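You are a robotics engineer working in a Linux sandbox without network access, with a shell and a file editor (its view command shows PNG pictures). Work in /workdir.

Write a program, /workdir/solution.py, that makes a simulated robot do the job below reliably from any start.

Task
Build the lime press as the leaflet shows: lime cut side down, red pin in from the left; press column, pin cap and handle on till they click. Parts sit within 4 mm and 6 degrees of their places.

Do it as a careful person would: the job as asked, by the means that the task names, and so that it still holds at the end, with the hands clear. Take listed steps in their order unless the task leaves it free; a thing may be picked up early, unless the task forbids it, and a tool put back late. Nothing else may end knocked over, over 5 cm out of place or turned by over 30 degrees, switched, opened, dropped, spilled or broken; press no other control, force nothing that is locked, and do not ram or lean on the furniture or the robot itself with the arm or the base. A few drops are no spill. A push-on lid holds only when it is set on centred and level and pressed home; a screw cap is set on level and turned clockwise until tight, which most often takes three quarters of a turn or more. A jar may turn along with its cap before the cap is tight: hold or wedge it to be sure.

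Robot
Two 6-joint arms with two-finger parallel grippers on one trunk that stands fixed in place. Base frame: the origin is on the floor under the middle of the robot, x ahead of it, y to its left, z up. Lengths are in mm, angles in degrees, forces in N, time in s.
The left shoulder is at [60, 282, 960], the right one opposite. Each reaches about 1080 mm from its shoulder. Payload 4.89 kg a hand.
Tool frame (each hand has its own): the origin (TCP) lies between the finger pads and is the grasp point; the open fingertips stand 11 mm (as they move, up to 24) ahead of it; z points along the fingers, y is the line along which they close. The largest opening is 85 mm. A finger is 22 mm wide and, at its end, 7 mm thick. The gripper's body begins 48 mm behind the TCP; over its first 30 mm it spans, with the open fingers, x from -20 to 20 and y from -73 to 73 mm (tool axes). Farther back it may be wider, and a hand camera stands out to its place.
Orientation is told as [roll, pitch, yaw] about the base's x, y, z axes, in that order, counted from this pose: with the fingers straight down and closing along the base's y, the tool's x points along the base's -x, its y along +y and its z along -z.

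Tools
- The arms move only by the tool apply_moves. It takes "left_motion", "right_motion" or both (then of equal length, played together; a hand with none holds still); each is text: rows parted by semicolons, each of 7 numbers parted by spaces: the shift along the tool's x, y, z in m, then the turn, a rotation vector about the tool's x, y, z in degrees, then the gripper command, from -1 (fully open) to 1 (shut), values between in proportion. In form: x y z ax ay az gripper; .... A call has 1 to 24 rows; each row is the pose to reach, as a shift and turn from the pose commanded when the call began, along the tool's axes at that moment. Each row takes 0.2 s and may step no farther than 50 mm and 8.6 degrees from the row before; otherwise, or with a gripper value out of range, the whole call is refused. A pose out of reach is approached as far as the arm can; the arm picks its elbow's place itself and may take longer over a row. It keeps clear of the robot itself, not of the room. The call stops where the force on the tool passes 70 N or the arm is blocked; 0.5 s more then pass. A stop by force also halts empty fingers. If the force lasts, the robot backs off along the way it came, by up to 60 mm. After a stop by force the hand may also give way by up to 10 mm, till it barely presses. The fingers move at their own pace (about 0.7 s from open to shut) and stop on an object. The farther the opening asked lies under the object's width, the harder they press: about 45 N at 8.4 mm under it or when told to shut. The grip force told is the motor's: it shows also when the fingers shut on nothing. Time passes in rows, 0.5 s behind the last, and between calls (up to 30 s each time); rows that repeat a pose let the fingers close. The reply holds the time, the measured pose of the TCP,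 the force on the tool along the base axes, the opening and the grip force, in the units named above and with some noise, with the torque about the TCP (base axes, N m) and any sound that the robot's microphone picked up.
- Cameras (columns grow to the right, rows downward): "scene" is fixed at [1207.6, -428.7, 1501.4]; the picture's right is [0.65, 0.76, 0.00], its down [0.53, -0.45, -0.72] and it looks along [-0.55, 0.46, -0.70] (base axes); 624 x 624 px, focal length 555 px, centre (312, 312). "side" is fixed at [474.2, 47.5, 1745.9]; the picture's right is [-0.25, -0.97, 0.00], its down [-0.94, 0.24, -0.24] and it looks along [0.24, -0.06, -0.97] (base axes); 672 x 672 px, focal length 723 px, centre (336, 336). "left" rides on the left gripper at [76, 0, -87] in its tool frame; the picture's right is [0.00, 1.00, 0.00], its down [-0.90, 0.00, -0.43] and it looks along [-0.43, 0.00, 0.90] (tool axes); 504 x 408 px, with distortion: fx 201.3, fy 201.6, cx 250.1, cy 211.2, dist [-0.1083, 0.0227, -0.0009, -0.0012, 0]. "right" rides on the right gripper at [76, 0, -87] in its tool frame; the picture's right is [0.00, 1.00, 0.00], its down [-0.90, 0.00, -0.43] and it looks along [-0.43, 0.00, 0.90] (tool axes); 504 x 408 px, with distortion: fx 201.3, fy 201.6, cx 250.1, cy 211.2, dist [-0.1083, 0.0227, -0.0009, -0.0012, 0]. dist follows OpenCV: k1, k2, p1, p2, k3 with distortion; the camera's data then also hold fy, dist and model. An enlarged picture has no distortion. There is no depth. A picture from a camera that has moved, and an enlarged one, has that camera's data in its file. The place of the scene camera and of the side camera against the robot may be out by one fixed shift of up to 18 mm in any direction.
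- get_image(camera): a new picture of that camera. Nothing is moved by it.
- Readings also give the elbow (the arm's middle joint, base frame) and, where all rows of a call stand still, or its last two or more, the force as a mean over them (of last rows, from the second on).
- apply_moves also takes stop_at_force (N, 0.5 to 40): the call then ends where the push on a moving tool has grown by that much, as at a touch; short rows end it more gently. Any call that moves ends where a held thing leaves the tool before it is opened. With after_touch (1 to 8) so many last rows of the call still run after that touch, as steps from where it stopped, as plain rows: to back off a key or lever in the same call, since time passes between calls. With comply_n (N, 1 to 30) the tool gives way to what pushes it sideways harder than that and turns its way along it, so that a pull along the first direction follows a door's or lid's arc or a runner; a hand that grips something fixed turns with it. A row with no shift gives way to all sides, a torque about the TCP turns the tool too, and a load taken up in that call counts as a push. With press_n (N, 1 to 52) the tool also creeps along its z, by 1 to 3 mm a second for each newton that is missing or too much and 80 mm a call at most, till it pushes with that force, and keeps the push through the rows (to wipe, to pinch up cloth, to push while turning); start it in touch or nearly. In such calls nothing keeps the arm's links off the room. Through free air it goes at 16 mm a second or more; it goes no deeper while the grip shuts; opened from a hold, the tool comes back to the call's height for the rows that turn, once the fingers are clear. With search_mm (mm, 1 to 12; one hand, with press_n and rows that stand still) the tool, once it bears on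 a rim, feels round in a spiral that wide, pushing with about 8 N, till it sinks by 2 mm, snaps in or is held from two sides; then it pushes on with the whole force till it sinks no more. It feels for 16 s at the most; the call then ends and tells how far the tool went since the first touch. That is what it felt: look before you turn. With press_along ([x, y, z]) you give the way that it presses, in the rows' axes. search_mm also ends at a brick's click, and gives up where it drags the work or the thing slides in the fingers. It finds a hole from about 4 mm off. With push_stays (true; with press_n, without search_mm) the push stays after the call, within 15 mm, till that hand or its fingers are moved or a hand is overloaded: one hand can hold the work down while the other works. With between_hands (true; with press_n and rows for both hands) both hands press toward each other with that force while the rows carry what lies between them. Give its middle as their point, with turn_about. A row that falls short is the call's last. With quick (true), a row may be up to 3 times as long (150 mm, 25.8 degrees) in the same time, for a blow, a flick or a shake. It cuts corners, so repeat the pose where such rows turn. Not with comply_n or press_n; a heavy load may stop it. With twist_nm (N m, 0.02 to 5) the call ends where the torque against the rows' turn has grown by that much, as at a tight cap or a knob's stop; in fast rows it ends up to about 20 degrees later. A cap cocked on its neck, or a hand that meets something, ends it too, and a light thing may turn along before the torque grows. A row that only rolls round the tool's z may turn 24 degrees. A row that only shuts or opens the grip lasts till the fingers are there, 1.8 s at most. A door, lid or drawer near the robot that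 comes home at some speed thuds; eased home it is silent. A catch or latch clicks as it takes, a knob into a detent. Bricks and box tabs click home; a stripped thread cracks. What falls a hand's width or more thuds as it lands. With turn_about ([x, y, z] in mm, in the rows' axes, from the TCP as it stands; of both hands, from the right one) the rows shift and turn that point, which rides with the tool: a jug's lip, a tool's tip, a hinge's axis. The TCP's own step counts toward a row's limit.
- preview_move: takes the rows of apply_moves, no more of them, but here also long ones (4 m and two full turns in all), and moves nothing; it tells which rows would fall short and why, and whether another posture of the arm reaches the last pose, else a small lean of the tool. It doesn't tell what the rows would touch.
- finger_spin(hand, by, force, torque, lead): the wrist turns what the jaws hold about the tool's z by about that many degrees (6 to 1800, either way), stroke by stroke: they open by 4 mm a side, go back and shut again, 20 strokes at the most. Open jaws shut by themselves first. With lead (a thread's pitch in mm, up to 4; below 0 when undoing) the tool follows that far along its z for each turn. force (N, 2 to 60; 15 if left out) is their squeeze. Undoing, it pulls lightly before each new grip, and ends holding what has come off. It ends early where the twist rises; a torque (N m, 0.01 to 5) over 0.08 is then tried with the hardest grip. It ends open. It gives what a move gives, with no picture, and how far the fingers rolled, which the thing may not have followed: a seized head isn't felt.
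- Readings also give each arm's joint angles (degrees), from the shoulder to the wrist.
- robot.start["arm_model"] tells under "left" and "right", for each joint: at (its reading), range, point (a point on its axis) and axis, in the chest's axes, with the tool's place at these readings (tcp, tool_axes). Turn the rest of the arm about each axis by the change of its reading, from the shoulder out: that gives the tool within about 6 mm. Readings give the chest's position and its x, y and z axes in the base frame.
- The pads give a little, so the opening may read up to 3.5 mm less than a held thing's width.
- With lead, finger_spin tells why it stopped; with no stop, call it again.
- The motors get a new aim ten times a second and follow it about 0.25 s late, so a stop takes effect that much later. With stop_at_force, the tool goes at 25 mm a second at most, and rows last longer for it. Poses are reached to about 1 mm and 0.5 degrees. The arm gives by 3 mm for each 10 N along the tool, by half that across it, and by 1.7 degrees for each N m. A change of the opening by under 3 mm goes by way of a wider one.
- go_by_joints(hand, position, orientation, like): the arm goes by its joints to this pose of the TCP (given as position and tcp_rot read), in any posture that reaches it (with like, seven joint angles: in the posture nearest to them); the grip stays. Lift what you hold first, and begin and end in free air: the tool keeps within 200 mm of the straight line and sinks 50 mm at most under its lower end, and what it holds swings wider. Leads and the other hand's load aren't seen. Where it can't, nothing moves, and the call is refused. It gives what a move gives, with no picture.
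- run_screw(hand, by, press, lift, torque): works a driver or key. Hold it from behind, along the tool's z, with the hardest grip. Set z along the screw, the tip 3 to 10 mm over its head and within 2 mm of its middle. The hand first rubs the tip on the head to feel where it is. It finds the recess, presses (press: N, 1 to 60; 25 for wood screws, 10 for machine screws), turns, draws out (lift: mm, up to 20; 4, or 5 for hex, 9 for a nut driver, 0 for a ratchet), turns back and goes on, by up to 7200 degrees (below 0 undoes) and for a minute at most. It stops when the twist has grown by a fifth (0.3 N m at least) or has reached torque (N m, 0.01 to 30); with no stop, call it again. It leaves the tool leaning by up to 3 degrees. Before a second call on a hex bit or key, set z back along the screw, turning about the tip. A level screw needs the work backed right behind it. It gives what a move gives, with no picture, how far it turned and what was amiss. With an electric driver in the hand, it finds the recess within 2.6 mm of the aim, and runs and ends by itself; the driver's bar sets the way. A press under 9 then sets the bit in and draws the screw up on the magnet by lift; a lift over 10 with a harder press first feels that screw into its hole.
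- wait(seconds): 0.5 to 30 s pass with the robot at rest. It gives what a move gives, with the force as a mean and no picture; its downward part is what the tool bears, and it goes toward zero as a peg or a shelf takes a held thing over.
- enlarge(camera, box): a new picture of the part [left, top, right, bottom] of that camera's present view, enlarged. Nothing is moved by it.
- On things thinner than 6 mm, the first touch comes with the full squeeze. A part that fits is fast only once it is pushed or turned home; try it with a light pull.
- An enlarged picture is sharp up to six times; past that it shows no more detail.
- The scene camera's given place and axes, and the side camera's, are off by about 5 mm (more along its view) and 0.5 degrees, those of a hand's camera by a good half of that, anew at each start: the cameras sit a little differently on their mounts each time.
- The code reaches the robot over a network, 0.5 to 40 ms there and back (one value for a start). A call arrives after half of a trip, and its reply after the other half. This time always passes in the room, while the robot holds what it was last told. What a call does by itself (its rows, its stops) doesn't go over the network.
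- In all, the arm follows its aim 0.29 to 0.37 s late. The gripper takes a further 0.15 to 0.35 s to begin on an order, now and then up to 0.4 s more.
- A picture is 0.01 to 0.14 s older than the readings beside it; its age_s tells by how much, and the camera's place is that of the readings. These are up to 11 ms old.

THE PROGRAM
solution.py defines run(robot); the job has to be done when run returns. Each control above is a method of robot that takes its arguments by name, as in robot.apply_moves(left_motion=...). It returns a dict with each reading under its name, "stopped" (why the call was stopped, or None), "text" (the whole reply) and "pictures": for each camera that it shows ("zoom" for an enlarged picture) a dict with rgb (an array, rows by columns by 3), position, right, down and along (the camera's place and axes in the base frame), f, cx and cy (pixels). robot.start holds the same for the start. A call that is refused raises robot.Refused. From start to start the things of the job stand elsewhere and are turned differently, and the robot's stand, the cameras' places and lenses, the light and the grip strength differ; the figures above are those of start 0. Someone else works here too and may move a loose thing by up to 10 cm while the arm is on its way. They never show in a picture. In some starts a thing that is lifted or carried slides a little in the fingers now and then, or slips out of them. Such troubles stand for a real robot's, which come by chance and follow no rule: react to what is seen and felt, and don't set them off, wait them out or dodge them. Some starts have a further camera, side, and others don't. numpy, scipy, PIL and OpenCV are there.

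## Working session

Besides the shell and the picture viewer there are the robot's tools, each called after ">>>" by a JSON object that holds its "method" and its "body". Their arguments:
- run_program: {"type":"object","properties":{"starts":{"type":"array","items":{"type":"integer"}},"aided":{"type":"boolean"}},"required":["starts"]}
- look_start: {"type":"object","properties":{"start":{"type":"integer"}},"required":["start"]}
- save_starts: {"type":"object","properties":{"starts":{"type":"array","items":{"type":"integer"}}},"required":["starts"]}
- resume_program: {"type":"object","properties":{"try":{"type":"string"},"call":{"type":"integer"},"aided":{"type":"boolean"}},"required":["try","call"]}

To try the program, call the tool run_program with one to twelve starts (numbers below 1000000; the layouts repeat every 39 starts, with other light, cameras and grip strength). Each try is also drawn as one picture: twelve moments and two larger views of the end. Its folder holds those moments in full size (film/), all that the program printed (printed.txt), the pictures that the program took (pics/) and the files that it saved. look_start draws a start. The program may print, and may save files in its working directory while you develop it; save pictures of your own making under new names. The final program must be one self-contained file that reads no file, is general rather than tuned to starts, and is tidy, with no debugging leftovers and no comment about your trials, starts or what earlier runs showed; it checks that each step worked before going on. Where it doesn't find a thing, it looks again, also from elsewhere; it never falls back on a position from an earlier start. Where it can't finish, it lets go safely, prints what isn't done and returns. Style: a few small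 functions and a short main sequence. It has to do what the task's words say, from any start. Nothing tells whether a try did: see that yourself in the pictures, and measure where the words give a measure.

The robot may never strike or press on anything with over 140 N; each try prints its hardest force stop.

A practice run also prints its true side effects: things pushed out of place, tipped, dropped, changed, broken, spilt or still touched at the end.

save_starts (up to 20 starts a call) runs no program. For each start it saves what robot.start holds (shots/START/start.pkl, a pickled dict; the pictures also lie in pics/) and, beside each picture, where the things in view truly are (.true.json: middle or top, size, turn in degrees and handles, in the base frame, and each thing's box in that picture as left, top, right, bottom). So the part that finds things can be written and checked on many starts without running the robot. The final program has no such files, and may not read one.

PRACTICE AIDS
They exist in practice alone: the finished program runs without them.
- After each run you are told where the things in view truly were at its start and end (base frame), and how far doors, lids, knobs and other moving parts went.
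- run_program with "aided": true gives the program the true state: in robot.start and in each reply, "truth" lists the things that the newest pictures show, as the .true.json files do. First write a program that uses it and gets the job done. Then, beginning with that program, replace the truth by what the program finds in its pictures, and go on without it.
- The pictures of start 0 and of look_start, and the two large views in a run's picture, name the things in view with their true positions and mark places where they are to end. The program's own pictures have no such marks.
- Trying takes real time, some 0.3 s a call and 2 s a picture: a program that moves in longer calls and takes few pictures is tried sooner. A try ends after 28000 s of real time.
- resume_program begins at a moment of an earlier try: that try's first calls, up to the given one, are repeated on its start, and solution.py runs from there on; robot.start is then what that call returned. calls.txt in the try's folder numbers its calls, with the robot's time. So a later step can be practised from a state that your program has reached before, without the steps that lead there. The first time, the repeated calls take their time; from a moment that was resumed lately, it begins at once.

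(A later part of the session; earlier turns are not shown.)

```bash
cd /workdir && cat src/f_find.py src/g_cell.py
```

```text
# ---------------------------------------------------------------- finding things

class Looks(NamedTuple):
    colour: str
    heart: tuple  # a point in the midst of that colour
    extent: tuple  # how far the colour goes from there, along the thing's x and y
    headings: range  # in which it may stand, as far as they look different


ANY, HALF, ROUND = range(0, 360, 10), range(-90, 90, 10), range(1)
LOOKS = {
    "base": Looks("green", (0, 0, 14), (85, 55), ANY),
    "leaflet": Looks("paper", (-72, 0, 0), (26, 212), range(-36, 37, 3)),
    "left tray": Looks("beige", (0, 0, 5), (130, 100), range(0, 360, 6)),
    "right tray": Looks("beige", (0, 0, 5), (130, 100), range(-90, 90, 6)),
    "bracket": Looks("green", (-44, 0, 9), (65, 32), ANY),
    "lever": Looks("green", (-47, 0, -3), (58, 22), ANY),
    "lime": Looks("green", (0, 0, 12), (22, 22), ROUND),
    "funnel": Looks("yellow", (0, 0, 20), (30, 30), ROUND),
    "pin": Looks("red", (0, 7, 0), (11, 8), ANY),
    "handle": Looks("brown", (-35, 0, 0), (36, 12), HALF),
    "beaker": Looks("grey", (0, 0, 30), (25, 25), ROUND),
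    "strainer": Looks("grey", (0, 0, 10), (26, 26), ROUND),
    "column": Looks("grey", (0, 0, 138), (15, 15), HALF),
    "cap": Looks("black", (0, -8, 0), (11, 9), HALF),
}
GRAIN = 4
FINGER_TRIANGLES = 96


def resting(name):
    """The poses in which the thing may rest, with its heart over the origin."""
    looks, points = LOOKS[name], SHAPES[name].points
    poses = [turn(Z, a) for a in looks.headings]
    if name == "funnel":
        poses += [turn(Z, a) @ turn(Y, 30) for a in range(0, 360, 30)]
    return [shift(*-apply(pose, looks.heart)[:2], -apply(pose, points)[:, 2].min()) @ pose for pose in poses]


def silhouette(view, points):
    hull = cv2.convexHull(view.project(points).clip(-9999, 9999).astype(np.int32))
    return cv2.fillConvexPoly(np.zeros(view.rgb.shape[:2], np.uint8), hull, 1)


def colour_map(views, colour, grid, ground, claimed, doubt=0):
    """For each point of the grid, the share of the views that show the colour there.

    Only what shows in front of the ground counts; on the fingers or the claimed things it counts by the doubt.
    """
    total, count = 0, 0.3
    for view in views:
        taken = np.max([silhouette(view, p) for p in [*claimed, *view.screens[:FINGER_TRIANGLES]]], 0)
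        free = silhouette(view, ground) > cv2.dilate(taken, np.ones((7, 7)))
        pixels = view.project(grid)
        weight = sample(free.astype(np.float32), pixels) * view.covers(pixels)
        total += sample(view.coloured(colour), pixels) * np.maximum(weight, doubt * view.covers(pixels))
        count += np.maximum(0.7 * weight + 0.3 * view.covers(pixels), np.sign(doubt) * view.covers(pixels))
    return total / count


def colour_marks(name):
    """Points on the thing that show its colour."""
    cloud, looks = SHAPES[name].cloud, LOOKS[name]
    return cloud[(abs(cloud - looks.heart) < (*looks.extent, 25)).all(1)]


def lookalikes(name, known):
    """The points of each known thing that shows this thing's colour."""
    return [apply(pose, SHAPES[other].points) for other, pose in known.items()
            if other == "leaflet" or LOOKS[other].colour == LOOKS[name].colour]


def stencil(marks):
    """Weights that add up a map under the marks and take off some of what lies round them."""
    cells = np.round(marks[:, :2] / GRAIN).astype(int)
    half = abs(cells).max() + 7
    under = np.zeros((2 * half + 1,) * 2, np.float32)
    under[tuple((cells + half).T)] = 1
    under = cv2.morphologyEx(under, cv2.MORPH_CLOSE, np.ones((5, 5)))
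    around = cv2.dilate(under, np.ones((9, 9))) - cv2.dilate(under, np.ones((3, 3)))
    return under / under.sum() - 0.7 * around / around.sum()


def candidates(name, views, area, floor, known):
    """The likeliest places of the thing by its colour, each as a score and a few poses, the best one first."""
    looks, poses, claimed = LOOKS[name], resting(name), lookalikes(name, known)
    marks, size = colour_marks(name), norm(looks.extent)
    axes = [np.arange(low - size - 16, high + size + 16, GRAIN) for low, high in area]
    spots = np.stack(np.meshgrid(*axes, [floor], indexing="ij"), -1)[:, :, 0]
    ground = np.vstack([spots[3::4, ::4], spots[3::4, ::4] + (100, 0, 0)]).reshape(-1, 3)
    shown = colour_map(views, looks.colour, spots + Z * apply(poses[0], looks.heart)[2], ground, claimed)
    scores = np.array([cv2.filter2D(shown.astype(np.float32), -1, stencil(apply(pose, marks))) for pose in poses])
    within = ((spots[..., :2] > np.min(area, 1)) & (spots[..., :2] < np.max(area, 1))).all(2)
    spots, scores = spots[within], scores[:, within]
    enough = max(0.07, scores.max() * (0.8 if size > 60 else 0.3))
    for _ in range(5):
        near = norm(spots - spots[scores.max(0).argmax()], axis=1) < max(25, size)
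        best = scores[:, near].max(1)
        if best.max() > enough:
            likely = np.argsort(-best)[:(best > 0.75 * best.max()).sum()]
            yield best.max(), [shift(spots[near][scores[i, near].argmax()]) @ poses[i] for i in likely]
        scores[:, near] = 0


def find(name, views, area, floors, known):
    """Where in the area (ranges of x and y), at about one of these heights, the views show the thing, or None."""
    shape, found = SHAPES[name], []
    places = sorted((c for floor in floors for c in candidates(name, views, area, floor, known)), key=lambda c: -c[0])
    if name == "leaflet":  # its print is all edges, so its colour has to do
        return next((guesses[0] for colour, guesses in places if colour > 0.3), None)
    spread = leeway(name, (8, 8, 1), np.array([10, 10, 0]) if name == "funnel" else 8 * Z)
    for colour, guesses in places[:5]:
        heart = apply(guesses[0], LOOKS[name].heart)
        near = sorted((v for v in views if v.covers(v.project(heart), 10)), key=lambda v: norm(v.pose[:3, 3] - heart))
        if near and colour > 1.5 * max((score for score, _ in found), default=0) ** 2:
            pose = search(shape, guesses, near[:5], lattice(X, Y, 12, 3), 3, spread)
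            found.append((agreement(shape, pose, near[:5], 2) * colour ** 0.5, pose))
    score, pose = max(found, key=lambda pair: pair[0], default=(0, None))
    LOG("find", name, [(round(float(f[0]), 2), round(float(c[0]), 2)) for f, c in zip(found, places)])
    return pose if score > 0.14 else None


def attitudes(name):
    """The ways in which a fallen part may lie, some 15 degrees apart, with its middle at the origin."""
    axis = ROUND_ABOUT.get(name, Z if name == "column" else X)
    level = frame(Rotation.align_vectors([X], [axis])[0].as_matrix()) @ shift(-SHAPES[name].middle)
    pitches, rolls = range(-45, 46, 15), range(0, 360, 30)
    if name in ROUND_ABOUT or name == "column":
        pitches, rolls = range(-90, 91, 15), (0,) if name in ROUND_ABOUT else (0, 90)
    return [turn(Z, yaw) @ turn(Y, pitch) @ turn(X, roll) @ level for pitch in pitches for roll in rolls
            for yaw in np.linspace(0, 360, int(24 * np.cos(np.radians(pitch))) + 1, endpoint=False)]


def end_for_end(name, pose):
    return pose @ shift(SHAPES[name].middle) @ turn(np.roll(ROUND_ABOUT[name], 1), 180) @ shift(-SHAPES[name].middle)


def right_way_round(name, pose, views):
    """The pose, turned end for end if the views speak for that."""
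    if name not in TELLTALES:
        return pose
    turned, (telltales, least) = fit(SHAPES[name], end_for_end(name, pose), views, leeway(name, 1, 1)), TELLTALES[name]
    return max(pose, turned, key=lambda option: (edge_support(telltales, option, views, 0.7) - least).sum())


class ColourVolume:
    """How much the views show a thing's colour at each point over the table, within reach of a spot on it."""

    def __init__(self, name, views, spot, reach, known):
        size, marks = SHAPES[name].size, colour_marks(name)
        self.grain, self.marks, rim = 3 if size < 55 else 4, marks[::len(marks) // 60 + 1], size / 2 + 10
        axes = [np.arange(-reach - rim, reach + rim, self.grain)] * 2 + [np.arange(-rim, 150 + rim, self.grain)]
        grid = np.stack(np.meshgrid(*axes, indexing="ij"), -1)
        points = spot + grid.reshape(len(grid), -1, 3)
        shown = colour_map(views, LOOKS[name].colour, points, points[::4, ::7].reshape(-1, 3), lookalikes(name, known), 0.45)
        shown = np.where(grid[..., 2] < -self.grain, -2, shown.reshape(grid.shape[:3]))
        within = (norm(grid[..., :2], axis=3) < reach) & (abs(grid[..., 2] - 77) < 73)
        likely = np.argsort(-(gaussian_filter(shown.clip(0), 0.15 * size / self.grain) * within).ravel())[:6000]
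        self.origin, self.shown, self.middles = points[0, 0], shown.ravel(), points.reshape(-1, 3)[likely]
        self.strides = np.array([shown[0].size, shown[0, 0].size, 1])

    def scores(self, pose, shifts=np.zeros((1, 3))):
        """For each shift of the pose, how much of the thing shows its colour there."""
        cells = [np.round(p / self.grain).astype(int) @ self.strides for p in (apply(pose, self.marks) - self.origin, shifts)]
        return self.shown.take(np.add.outer(*cells), mode="clip").mean(0).clip(0)


def find_fallen(name, views, spot, reach, known, guesses):
    """The pose, however it lies, that the views show the part in: within reach of the spot, or near a guess."""
    shape, colours = SHAPES[name], ColourVolume(name, views, spot, reach, known)
    shifts, likely = colours.middles - colours.middles[0], []
    poses = [shift(colours.middles[0]) @ attitude for attitude in attitudes(name)]
    for pose in sorted(poses, key=lambda pose: -colours.scores(pose, shifts).max())[:200]:
        colour = colours.scores(pose, shifts)
        best = np.argsort(-colour)[:300]
        near = shifts[best] - shifts[best[0]]
        scores = edge_scores(shape, shift(shifts[best[0]]) @ pose, views[::2], near, colours.grain) * colour[best] ** 0.5
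        likely.append((scores.max(), shift(shifts[best[scores.argmax()]]) @ pose))

    def merit(pose):
        over_table = apply(pose, shape.points)[:, 2].min() > spot[2] - 4
        return over_table * agreement(shape, pose, views, 1.5) ** 2 * (0.1 + colours.scores(pose)[0])

    def best_fits(poses, views, keep):
        fits = [fit(shape, pose, views, leeway(name, 6, 15), (6, 5, 4, 3, 3, 2, 2, 1.5, 1, 1)) for pose in poses]
        return sorted(fits, key=merit, reverse=True)[:keep]

    poses = best_fits(guesses + [pose for _, pose in sorted(likely, key=lambda pair: -pair[0])[:12]], views[1::2], 4)
    if name in ROUND_ABOUT:
        along = np.outer(np.arange(-18, 19, 2), poses[0][:3, :3] @ ROUND_ABOUT[name])
        poses.append(search(shape, [end_for_end(name, poses[0])], views, along, 2, leeway(name, 4, 8)))
    return right_way_round(name, best_fits(poses, views, 1)[0], views)


# ---------------------------------------------------------------- the robot among the things

ROOM = 12  # mm kept free round a travelling hand


def box_distances(points, boxes):
    """How near the points come to each of the boxes, up to 30 mm."""
    points = points[((points > boxes.min((0, 1)) - 30) & (points < boxes.max((0, 1)) + 30)).all(1), None]
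    outside = np.maximum(np.maximum(boxes[:, 0] - points, points - boxes[:, 1]), 0)
    return norm(outside, axis=2).min(0, initial=30)


def clouds(things):
    return [apply(pose, SHAPES[name].cloud) for name, pose in things.items()]


class Cell:
    """The robot and what is known of the things round it."""

    def __init__(self, robot):
        self.link = Link(robot)
        self.hands = {side: Hand(self.link, side) for side in SIDES}
        self.mounts = {side: np.zeros(6) for side in SIDES}
        self.places = {}  # the poses of the things at rest
        self.sources = {}  # where the parts lay when they were taken
        self.last_seen = {}  # where the things were that have to be looked for
        self.reserved = []  # poses that the base is to pass through
        self.built = ["base"]
        self.table = 0
        self.surveys = 0

    def other(self, hand):
        return next(h for h in self.hands.values() if h is not hand)

    def things(self):
        return {**self.places, **{h.load: h.pose @ h.hold for h in self.hands.values() if h.load}}

    def lose(self, name):
        self.last_seen[name] = self.places.pop(name)

    def between_trays(self):
        return np.mean([self.places[side + " tray"][:3, 3] for side in SIDES], 0)

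    def view(self, hand, picture, name=None):
        """The picture as a view of the named thing, which the hands and the other things may hide."""
        view = View(hand.side, picture, self.mounts)
        bodies = [(hand_shape(round(self.other(hand).gap)), self.other(hand).pose)]
        bodies += [(SHAPES[n], pose) for n, pose in self.things().items() if name and n != name]
        screens = [apply(pose, shape.triangles) for shape, pose in bodies
                   if view.covers(view.project(apply(pose, shape.cloud))).any()]
        fingers = apply(hand.pose, hand_shape(round(hand.gap)).triangles[:FINGER_TRIANGLES])
        view.screens = np.concatenate([fingers, *screens])
        return view

    def look(self, hand, name):
        return self.view(hand, hand.picture(apply(self.things()[name], SHAPES[name].points)), name)

    def obstacles(self, hand):
        """Points on the other hand and on all things but this hand's load."""
        other = self.other(hand)
        things = {name: pose for name, pose in self.things().items() if name != hand.load}
        return np.vstack([apply(other.pose, hand_shape(round(other.gap)).cloud), *clouds(things)])

    def clearances(self, hand, pose, boxes, obstacles):
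        """How near each of the boxes (in the tool frame), and last the wrist, comes to the obstacles or the table."""
        local = apply(inv(pose), obstacles)
        lowest = pose[2, 3] + (boxes * pose[2, :3]).min(1).sum(1) - self.table
        wrist = min(norm(obstacles[::5] - joint, axis=1).min() for joint in wrist_joints(hand.side, pose)) - 65
        return np.r_[np.minimum(box_distances(local, boxes), lowest), wrist]

    def blocked(self, hand, poses):
        """For each pose, whether the hand or its load would come too near to anything there."""
        boxes = np.concatenate([hand_boxes(hand.gap), hand_boxes(hand.gap if hand.load else hand.asked_gap)])
        if hand.load:
            load = apply(hand.hold, SHAPES[hand.load].points)
            boxes = np.concatenate([boxes, [(load.min(0), load.max(0))]])
        obstacles = self.obstacles(hand)
        return np.array([self.clearances(hand, pose, boxes, obstacles).min() < ROOM for pose in poses])

    def vantage(self, hand, pose):
        """The pose, raised till the hand is free and drawn in till the arm reaches it."""
        for rise in range(0, 300, 8):
            if not self.blocked(hand, [hand.within_reach(raised(pose, rise))]):
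                return hand.within_reach(raised(pose, rise))
        raise Trouble(f"no room for the {hand.side} hand")

    def travel(self, hand, goal):
        """Go to the goal, rising over what stands in the way; a load is carried slowly and no higher than needed."""
        line = [hand.aim, *between(hand.side, hand.aim, goal, 24 if hand.load else 46)]
        heights = np.array([pose[2, 3] for pose in line])
        if hand.load:
            heights[1:-1] = heights.min()
        for _ in range(40):
            heights = np.minimum(np.maximum.accumulate(heights), np.maximum.accumulate(heights[::-1])[::-1])
            path = [hand.within_reach(raised(pose, height - pose[2, 3]), 4) for pose, height in zip(line, heights)]
            blocked = self.blocked(hand, path)
            if not blocked.any():
                tops = [raised(pose, top - pose[2, 3]) for pose, top in zip(path, maximum_filter1d(heights, 3))]
                return hand.move(*[hand.within_reach(pose, 4) for pose in tops[:1] + tops + tops[-1:]], goal)
            heights += 10 * blocked
        raise Trouble(f"no way for the {hand.side} hand")

    def park(self, hand):
        goal = shift(360, 285 * SIDES[hand.side], 1100) @ DOWN
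        if distance(hand.pose, goal) > 20:
            self.travel(hand, goal)

    def two_views(self, hand, name, pose):
        """Views of the thing from both sides of that pose of the hand."""
        sides = sorted((pose @ shift(0, y, 0) for y in (50, -50)), key=lambda p: distance(p, hand.pose))
        views = []
        for side in sides:
            self.travel(hand, self.vantage(hand, side))
            views.append(self.look(hand, name))
        return views
```

```bash
cd /workdir && cat src/h_plan.py src/i_look.py
```

```text
# ---------------------------------------------------------------- choosing grasps

class Plan(NamedTuple):
    hand: Hand
    grasp: Grasp
    part: np.ndarray  # the twin of the part's pose that the grasp is meant for
    stopover: np.ndarray = None  # the tool's pose in which it sets the part down, unless it takes it to its seat


def grasps(grip):
    """The grip at each of its yaws and leans; leaning, the fingers' lower corners keep their height."""
    for yaw, lean in itertools.product(grip.yaws, grip.leans):
        corner = 11 * np.sin(np.radians(lean))
        tip = shift(grip.tip) @ turn(Z, yaw) @ shift(corner, 0, abs(corner))
        yield Grasp(tip @ upright(0, lean) @ shift(0, 0, -fingertip(grip.width)), grip.width)


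def awkwardness(cell, hand, pose, gap, rise, obstacles):
    """How bad a pose is to take or leave a part in, coming from that much higher; over 100 where it won't do."""
    tilt, spare = np.degrees(np.arccos(np.clip(-pose[2, 2], -1, 1))), 1 if hand.load else 6
    if tilt > 73 or not (hand.reaches(pose, spare + 3) and hand.reaches(raised(pose, rise), spare)):
        return np.inf
    room = cell.clearances(hand, pose, hand_boxes(gap), obstacles)
    tips, fingers, rest = room[:2].min(), room[2:6].min(), room[6:].min()
    stretch, _, roll = posture(hand.side, pose)
    crowding = np.maximum(0, [4 - tips, 6 - fingers, (20 - rest) / 3]) ** 2 / 4
    strain = (max(0, stretch - 740) / 28) ** 2 + max(0, -SIDES[hand.side] * pose[1, 3] - 80) / 40
    return (tilt / 20) ** 2 + (roll / 120) ** 2 + strain + crowding.sum() + 100 * (room.min() <= 0 or rest < 3)


def seat(cell, name):
    joint = JOINTS[name]
    return cell.places[joint.parent] @ shift(joint.place)


def is_seated(cell, name):
    miss = min((difference(seat(cell, name) @ twin, cell.places[name]) for twin in twins(name)), key=norm)
    return norm(miss[:3]) < 3.5 and norm(miss[3:] * leeway(name, 1, 1)[3:]) < 5.5


def way_in(cell, name):
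    joint = JOINTS[name]
    return cell.places[joint.parent][:3, :3] @ joint.way


def best_twin(cell, hand, name, pose, grasp, rise, obstacles=None):
    """Of the part's poses that equal this one, the least awkward for that grasp: its awkwardness and the pose."""
    obstacles = np.vstack(clouds({**cell.places, name: pose})) if obstacles is None else obstacles
    options = [pose @ twin for twin in twins(name)]
    costs = [awkwardness(cell, hand, option @ grasp.pose, grasp.opening, rise, obstacles) for option in options]
    return min(costs), options[np.argmin(costs)]


def best_seat(cell, hand, name, grasp):
    joint = JOINTS[name]
    return best_twin(cell, hand, name, seat(cell, name), grasp, 15 - joint.way[2] * joint.stroke)


def hands_for(cell, name):
    return [cell.hands[side] for side in {"pin": ["left"], "cap": ["right"]}.get(name, SIDES)]


def plan_pick(cell, name):
    """The plan by which one hand takes the part straight to its seat, or None."""
    least, plan = 60, None
    for hand, grasp in itertools.product(hands_for(cell, name), grasps(GRIPS[name])):
        cost, pose = best_twin(cell, hand, name, cell.places[name], grasp, 45)
        if cost < least and (cost := cost + best_seat(cell, hand, name, grasp)[0]) < least:
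            least, plan = cost, Plan(hand, grasp, pose)
    LOG("plan", name, plan and (plan.hand.side, round(float(least), 1), round(angle((plan.part @ plan.grasp.pose)[:3, 2], -Z))))
    return plan


def pinches(name):
    """Grasps from all round the part, each with a cost for how little of the pads would touch it."""
    flips = (0,) if name in ROUND_ABOUT else (0, 180)
    for across, width, middles in PINCHES[name]:
        for middle, flip, lean in itertools.product(middles, flips, range(0, 360, 10)):
            line = frame(Rotation.align_vectors([across], [Y])[0].as_matrix(), middle) @ turn(Z, flip)
            pose = line @ turn(Y, lean) @ shift(0, 0, 6 - fingertip(width))
            x, y, z = apply(inv(pose), SHAPES[name].cloud).T
            proud = abs(y[(abs(x) < 11) & (abs(y) < width / 2 + 10) & (z < fingertip(width))]) - width / 2
            if (proud > -1.5).sum() > 5 and proud.max() < 1.5:
                for cant in (0,) if width > 7 else (0, -12, 12):  # a rim can be pinched a little askew
                    pose = line @ turn(Y, lean) @ turn(X, cant) @ shift(0, 0, 6 - fingertip(width))
                    yield 60 / (proud > -1.5).sum() + 10 * (width < 7) + abs(cant), Grasp(pose, width)


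LEANING = np.array([upright(0, lean) @ turn(X, cant) for lean in range(-70, 71, 5) for cant in (0, -40, 40)])


def landings(name, grasp):
    """Poses of the tool that set the part down on the origin, each with a cost for how askew the part is left."""
    axis, parts, ups = ROUND_ABOUT.get(name, Z), LEANING @ inv(grasp.pose), LEANING[:, 2, :3]
    feet = (SHAPES[name].points[::4] @ parts[:, 2, :3].T).min(0) + parts[:, 2, 3]
    falls = np.maximum(0, feet + 4 - (hand_boxes(grasp.opening) * ups[:, None, None]).min(2).sum(2).min(1))
    tilts = abs(np.degrees(np.arccos((parts[:, 2, :3] @ axis).clip(-1, 1))) - angle(axis, Z))
    costs = 1.3 * tilts + falls / 12 + 8 * np.arccos(-ups[:, 2]) ** 2 + 12 * abs(ups[:, 1])
    costs[falls > (25 if name == "lime" else 3)] = np.inf  # to tip over onto its cut side, the lime has to fall a little
    return [(costs[i], shift(*-apply(parts[i], SHAPES[name].middle)[:2], falls[i] - feet[i]) @ LEANING[i])
            for i in np.argsort(costs)[:5]]


def free_spots(cell, name, standing):
    """The best spots on the table or in a tray to set the part down on, each with a cost."""
    spots, floors = [], KDTree(np.vstack(clouds({n: p for n, p in cell.places.items() if "tray" in n}))[:, :2])
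    for x, y in itertools.product(range(-120, 106, 15), range(-400, 401, 20)):
        spot = cell.between_trays() + (x, y, 0)
        room = standing.query(spot[:2])[0]
        stretch = min(posture(hand.side, shift(spot) @ DOWN)[0] for hand in hands_for(cell, name))
        cost = (max(0, 80 - room) + max(0, -60 - x)) / 8 + abs(spot[1]) / 100 + max(0, stretch - 740) / 4
        spots += [(cost, spot + 5 * Z * (floors.query(spot[:2])[0] < 8))] * int(room > 25)
    chosen = []
    for cost, spot in sorted(spots, key=lambda pair: pair[0]):
        if all(norm(spot - other) > 35 for _, other in chosen):
            chosen.append((cost, spot))
    return chosen[:16]


def plan_relay(cell, name):
    """The plan that sets the part down on a free spot, as nearly as can be the way it has to go in."""
    options, least, plan = [], np.inf, None
    everything = np.vstack(clouds(cell.places))
    for spare in (13, 6):
        for (weakness, grasp), hand in itertools.product(pinches(name), cell.hands.values()):
            cost, pose = best_twin(cell, hand, name, cell.places[name], grasp._replace(spare=spare), 45, everything)
            options += [(cost + weakness + askew, Plan(hand, grasp._replace(spare=spare), pose, landing))
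                        for askew, landing in (landings(name, grasp) if cost < 40 else ())]
        if options:
            break
    obstacles = np.vstack(clouds({n: pose for n, pose in cell.places.items() if n != name})
                          + [apply(pose, SHAPES["base"].cloud) for pose in cell.reserved])
    standing, front = KDTree(obstacles[obstacles[:, 2] > cell.table + 8, :2]), ROUND_ABOUT.get(name, X)
    spots, outline = free_spots(cell, name, standing), SHAPES[name].cloud[::8]
    for cost, (hand, grasp, pose, landing) in sorted(options, key=lambda pair: pair[0])[:300]:
        for tool in (turn(Z, yaw) @ landing for yaw in range(0, 360, 15)):
            part = tool @ inv(grasp.pose)
            turned = angle(part[:3, :3] @ front, seat(cell, name)[:3, :3] @ front) / 10 * (1 - front[2])
            for extra, spot in itertools.takewhile(lambda pair: cost + turned + pair[0] < least, spots):
                if standing.query((apply(part, outline) + spot)[:, :2], distance_upper_bound=8)[0].min() > 8:
                    strain = awkwardness(cell, hand, shift(spot) @ tool, grasp.opening, 40, obstacles)
                    if strain < min(40, least - cost - turned - extra):
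                        least, plan = cost + turned + extra + strain, Plan(hand, grasp, pose, shift(spot) @ tool)
    if not plan:
        cell.lose(name)
        raise Trouble(f"no hand can take the {name} as it lies")
    LOG("relay", name, plan.hand.side, round(least), "w", plan.grasp.width, "lean", round(angle((plan.part @ plan.grasp.pose)[:3, 2], -Z)), round(angle(plan.stopover[:3, 2], -Z)), "to", (plan.stopover @ inv(plan.grasp.pose))[:3, 3], "up", (plan.stopover @ inv(plan.grasp.pose))[2, :3])
    return plan


def plan_push(cell, name, place):
    """The hand and its pose from which to push on a part that is in."""
    options = [(*best_twin(cell, hand, name, place, grasp, 15), hand, grasp)
               for hand, grasp in itertools.product(hands_for(cell, name), grasps(PUSHES[name]))]
    cost, pose, hand, grasp = min(options, key=lambda option: option[0])
    if cost > 100:
        raise Trouble(f"no hand can push on the {name}")
    return hand, pose @ grasp.pose


def base_path(base, middle, degrees):
    """Poses of the base as it is drawn to that middle and then turned."""
    draw = np.r_[middle - base[:2, 3], 0]
    drawn = [shift(share * draw) @ base for share in np.linspace(0, 1, int(norm(draw) / 8) + 2)]
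    return drawn + [drawn[-1] @ turn(Z, a) for a in np.linspace(0, degrees, int(abs(degrees) / 4) + 1)[1:]]


def slide_poses(path, grasp, degrees):
    """The tool's poses that take the base along the path; a wrench has some play before it bites."""
    bite = shift(31, 0, 0) @ turn(Z, 11 * np.sign(degrees)) @ shift(-31, 0, 0)
    return [path[0] @ grasp.pose] + [pose @ bite @ grasp.pose for pose in path] + [path[-1] @ grasp.pose]


def slide_costs(cell, base, ways):
    """How bad each way of sliding the base to each place between the trays is for the things round it."""
    trays = {name: pose for name, pose in cell.places.items() if "tray" in name}
    parts = np.vstack(clouds({n: pose for n, pose in cell.places.items() if n != "base" and n not in trays}))
    rims, (tray_x, tray_y, _) = np.vstack(clouds(trays))[:, :2], np.mean([p[:3, 3] for p in trays.values()], 0)
    outline = np.array([[(-a, -b, 0), (a, b, 20)] for a, b in ((71, 55), (81, 51), (85, 41))])
    for x, (holds, degrees) in itertools.product(np.arange(base[0, 3] + 60, tray_x - 90, -10), ways):
        width, y = max((min(norm(rims - (x, tray_y + dy), axis=1).min(), 100) - abs(dy) / 20, tray_y + dy)
                       for dy in range(-24, 25, 2))
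        path = base_path(base, (x, y), degrees)
        room = min(box_distances(apply(inv(pose), parts), outline).min() for pose in path[1::2])
        cost = abs(x - base[0, 3]) / 150 + max(0, x - 800) / 20 + max(0, 12 - room)
        cost += max(0, 96 - width) / 2 * bool(degrees) + 25 * (abs(heading(path[-1][:3, 0])) > 30)
        yield cost, holds, path, degrees


def plan_slide(cell):
    """The hand, its grasp, and the base's path and turn that bring it within easy reach, its front to the robot."""
    base, least, plan = cell.places["base"], 50, None
    askew, obstacles = heading(base[:3, 0]), np.vstack(clouds({n: p for n, p in cell.places.items() if n != "base"}))
    ways = [(list(grasps(grip)), sense * (-sense * askew % 360)) for sense, grip in WRENCHES.items()]
    ways.append(([Grasp(shift(-20, 0, 0) @ turn(Z, -askew) @ pose, width) for pose, width, _ in grasps(HOOK)], 0))
    for cost, holds, path, degrees in sorted(slide_costs(cell, base, ways), key=lambda option: option[0]):
        for hand, grasp in itertools.product(cell.hands.values(), holds):
            poses = slide_poses(path[::4] + path[-1:], grasp, degrees)
            if cost < least and abs(np.diff([posture(hand.side, pose)[2] for pose in poses])).max() < 90:
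                strain = max(awkwardness(cell, hand, pose, grasp.width, 30, obstacles) for pose in poses)
                if cost + strain / 2 < least:
                    least, plan = cost + strain / 2, (hand, grasp, path, degrees)
    if not plan:
        raise Trouble("no hand can slide the base")
    LOG("slide", round(least, 1), plan[0].side, plan[1].width, (plan[2][-1] - base)[:2, 3], plan[3])
    return plan


# ---------------------------------------------------------------- looking

SURE = 0.3  # the agreement from which a fit is believed


def survey(cell):
    """Wide views of the table; each survey looks from other places than the one before."""
    ahead, outward = [(0, 190), (40, 290), (-40, 130)][cell.surveys % 3]
    cell.surveys += 1
    views = []
    for x, lean in ((520, 0), (650, 8), (780, 20)):
        for hand in cell.hands.values():
            eye = np.array([x + ahead, outward * SIDES[hand.side], 1150])
            cell.travel(hand, cell.vantage(hand, shift(eye - (upright(0, lean) @ CAMERA)[:3, 3]) @ upright(0, lean)))
        for hand, part in itertools.product(cell.hands.values(), ([0, 15, 309, 265], [195, 15, 504, 265])):
            views.append(cell.view(hand, hand.enlarge(part)))
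    for hand in cell.hands.values():
        cell.park(hand)
    return views


def search_area(cell, name):
    """The ranges of x and y in which to look for the thing, and the heights on which it may stand."""
    if "base" not in cell.places:
        return ((400, 1100), (-300, 300)), [cell.table] if cell.table else range(680, 821, 20)
    x, y, z = cell.places["base"][:3, 3]
    if name == "leaflet":
        return ((x + 80, x + 400), (y - 150, y + 150)), [z]
    if "tray" in name:
        return ((x - 200, x + 200), sorted(y + SIDES[name.split()[0]] * np.array([100, 350]))), [z]
    x, y, _ = cell.between_trays()
    return ((x - 165, x + 280), (y - 520, y + 520)), [z + (5 if name in IN_TRAYS else 2.5)]


def search_for(cell, name, views=()):
    """Find the thing on the table, in these views or else in new ones; tells the views that showed it."""
    cell.places.pop(name, None)
    for fresh in (not views, True, True):
        views = survey(cell) if fresh else views
        pose = find(name, views, *search_area(cell, name), cell.places)
        if pose is not None:
            cell.places[name] = pose
            TRUTH(cell, name)
            return views
    raise Trouble(f"the {name} is nowhere to be seen")


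def views_round(cell, spot, points, name):
    """Views of the points from all round that spot, by both hands."""
    views = []
    for hand in cell.hands.values():
        side = SIDES[hand.side]
        cell.park(cell.other(hand))
        aim = np.array([min(spot[0] - 30, 740), side * max(side * spot[1] + 50, -100), cell.table])
        for yaw, lean in ((0, 25), (-90, 20), (0, -15), (90, 20), (130, 0)):
            camera = upright(side * yaw, lean) @ CAMERA @ turn(X, 12)
            pose = shift(aim - 290 * camera[:3, 2] - camera[:3, 3]) @ upright(side * yaw, lean)
            cell.travel(hand, cell.vantage(hand, raised(pose, max(0, cell.table + 205 - pose[2, 3]))))
            views.append(cell.view(hand, hand.picture(points), name))
    return views


def calibrate(cell):
    """Look at the base from all round, to learn how the cameras sit on the hands and how high the table is."""
    base = cell.places["base"]
    views = views_round(cell, base[:3, 3], apply(base, SHAPES["base"].points), "base")
    reaches = (14, 12, 10, 8, 6, 4, 3, 2, 1.5, 1, 1, 0.7, 0.7, 0.7)
    base, = fit_together([SHAPES["base"]], [base], [(10, 10, 15, 0, 0, 5)], [views], reaches, SIDES)
    LOG("calibrated", cell.mounts, [round(agreement(SHAPES["base"], base, [v]), 2) for v in views])
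    if min(agreement(SHAPES["base"], base, [v for v in views if v.camera == side]) for side in SIDES) < 0.4:
        raise Trouble("the cameras' views of the base do not agree")
    cell.places["base"], cell.table = base, base[2, 3]
    TRUTH(cell, "base")


def find_wall(cell, views):
    """The y at which the table ends on the right, against the wall."""
    x, y, z = cell.places["right tray"][:3, 3]
    grid = np.stack(np.meshgrid(x + np.arange(-120, 121, 4), y - np.arange(200, 600, 4), [z]), -1)[:, :, 0]
    wood = colour_map(views, "wood", grid, grid.reshape(-1, 3), []).mean(1)
    return grid[np.flatnonzero(wood > 0.4 * wood.max())[-1], 0, 1]


def find_everything(cell):
    views = search_for(cell, "base")
    cell.table = cell.places["base"][2, 3]
    views = search_for(cell, "leaflet", views)
    calibrate(cell)
    for name in list(LOOKS)[1:]:
        views = search_for(cell, name, views)
    cell.hands["right"].wall = find_wall(cell, views)
    LOG("wall", cell.hands["right"].wall)


def in_joint(cell, name, views):
    """The best fit of the part, a little askew, on its way into its seat."""
    tilts = [seat(cell, name) @ nudge((0, 0, 0, a, b, 0)) for a in range(-18, 19, 6) for b in range(-18, 19, 6)]
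    shifts = np.outer(np.arange(0, JOINTS[name].stroke + 6, 3), -way_in(cell, name))
    return search(SHAPES[name], tilts, views, shifts, 3, leeway(name, 4, 8))


def study(cell, name, pose):
    """Look from all round for the part, however it lies: first widely round that pose, then closely."""
    shape = SHAPES[name]
    for reach in (150, 20 + shape.size / 4):
        middle = apply(pose, shape.middle)
        views = views_round(cell, middle, middle + (reach + shape.size / 3) * np.array([X, -X, Y, -Y, Z / 2]), name)
        spot = np.r_[middle[:2], cell.table]
        guesses = [pose, find(name, views, [(v - reach, v + reach) for v in spot[:2]], [cell.table + 2.5], cell.places)]
        guesses += [in_joint(cell, name, views)] if JOINTS[name].parent in cell.built else []
        pose = find_fallen(name, views, spot, reach, cell.places, [guess for guess in guesses if guess is not None])
        LOG("studied", name, apply(pose, shape.middle), "up", pose[2, :3], round(agreement(shape, pose, views), 2))
        if agreement(shape, pose, views) < SURE / 2:
            return False
    if agreement(shape, pose, views) > SURE:
        cell.places[name] = pose
        TRUTH(cell, name)
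    return name in cell.places


def find_again(cell, name):
    """Find a part that has fallen or been moved: round where it was, or else wherever its colour shows."""
    if not study(cell, name, cell.last_seen[name]):
        area, (floor,) = search_area(cell, name)
        places = (place for _ in range(2)
                  for place in itertools.islice(candidates(name, survey(cell), area, floor, cell.places), 2))
        if not any(study(cell, name, poses[0]) for _, poses in places):
            raise Lost(f"the {name} is nowhere to be seen")


def hover(cell, name, pose, least=45):
    """That pose of the tool, raised till the fingertips are well over the part."""
    top = apply(cell.places[name], SHAPES[name].points)[:, 2].max()
    return raised(pose, max(least, top + 40 - pose[2, 3]))


def accept(cell, name, pose, views):
    """Take the pose as the thing's place if each view bears it out; else the thing counts as lost."""
    support = [agreement(SHAPES[name], pose, [view]) for view in views]
    LOG("  seen", name, difference(cell.places[name], pose), np.round(support, 2))
    if np.mean(support) > SURE and min(support) > SURE / 2:
        cell.places[name] = pose
        TRUTH(cell, name)
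        return True
    cell.lose(name)
    return False


def locate(cell, hand, name, pose):
    """Look closely at a loose thing from round that pose of the hand; tells whether it is there."""
    views, known = cell.two_views(hand, name, pose), cell.places[name]
    spot = (*apply(known, LOOKS[name].heart)[:2], apply(known, SHAPES[name].points)[:, 2].min())
    rests = [] if name in cell.last_seen else resting(name)
    guesses = [known] + [shift(spot) @ turn(Z, heading(known[:3, 0])) @ rest for rest in rests]
    found = search(SHAPES[name], guesses, views, lattice(X, Y, 10, 2), 2, leeway(name, 4, 4))
    return accept(cell, name, found, views)


def confirm(cell, hand, name):
    """A last look before the fingers go down: the thing has to be where it was seen."""
    shape, known, views = SHAPES[name], cell.places[name], [cell.look(hand, name)]
    found = search(shape, [known], views, lattice(X, Y, 16, 2), 2, leeway(name, (2, 2, 0.3), 0.3))
    LOG("  confirm", name, difference(known, found), round(agreement(shape, found, views), 2))
    if distance(found, known) > 3 or agreement(shape, found, views) < 0.6 * SURE:
        cell.lose(name)
        raise Trouble(f"the {name} is no longer where it was")


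def relocate_press(cell, before):
    """Find the base anew; what is built on it has gone along."""
    cell.places = before
    old = before["base"]
    parts = {name: inv(old) @ cell.places.pop(name) for name in cell.built}
    try:
        search_for(cell, "base")
    finally:
        cell.places.update({name: cell.places.get("base", old) @ place for name, place in parts.items()})


def refresh(cell, hand, name, pose):
    """Look at a part of the press from round that pose of the hand, to have its place as this hand sees it."""
    views, before = cell.two_views(hand, name, pose), dict(cell.places)
    spread = leeway(name, 1.5, np.array([0.2, 3 if name == "lever" else 0.2, 1]))
    if not accept(cell, name, fit(SHAPES[name], before[name], views, spread), views):
        relocate_press(cell, before)
        raise Trouble(f"the {name} was not where it had been")


def pinch_point(hand):
    """The tool's axes, set in the middle of where the pads touch the load."""
    points = apply(hand.hold, SHAPES[hand.load].cloud)
    points = points[(abs(points[:, 0]) < 13) & (points[:, 2] < fingertip(hand.gap) + 2)]
    if not len(points):
        raise Trouble(f"the {hand.load} has slid out from between the pads")
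    return hand.pose @ shift(points[abs(points[:, 1]) > abs(points[:, 1]).max() - 1.5].mean(0) * (1, 0, 1))


def regauge(cell, hand):
    """See how the load sits in the hand: about as it was taken, unless it has clearly slid down or swung."""
    name, tool, pads = hand.load, hand.pose, pinch_point(hand)
    shape, views, held = SHAPES[name], [cell.look(hand, name)], tool @ hand.hold
    kept = search(shape, [held], views, lattice(tool[:3, 0], tool[:3, 1], 1.5, 0.5), 1, leeway(name, 0.7, 0.5))
    swing = name != "lime"  # whose outline does not show a tilt
    swung = [pads @ turn(Y, a) @ inv(pads) @ held for a in range(-24 * swing, 24 * swing + 1, 4)]
    slid = search(shape, swung, views, np.outer(np.arange(-40, 5), Z), 1.5, leeway(name, 1, 2 * swing))
    support = [agreement(shape, pose, views) for pose in (kept, slid)]
    LOG("  held", name, *[difference(pads, pose @ inv(held) @ pads) for pose in (kept, slid)], np.round(support, 2))
    if max(support) < 0.8 * SURE:
        raise Trouble(f"the {name} is not seen in the hand")
    hand.hold = inv(tool) @ (slid if support[1] > support[0] + 0.1 else kept)
```

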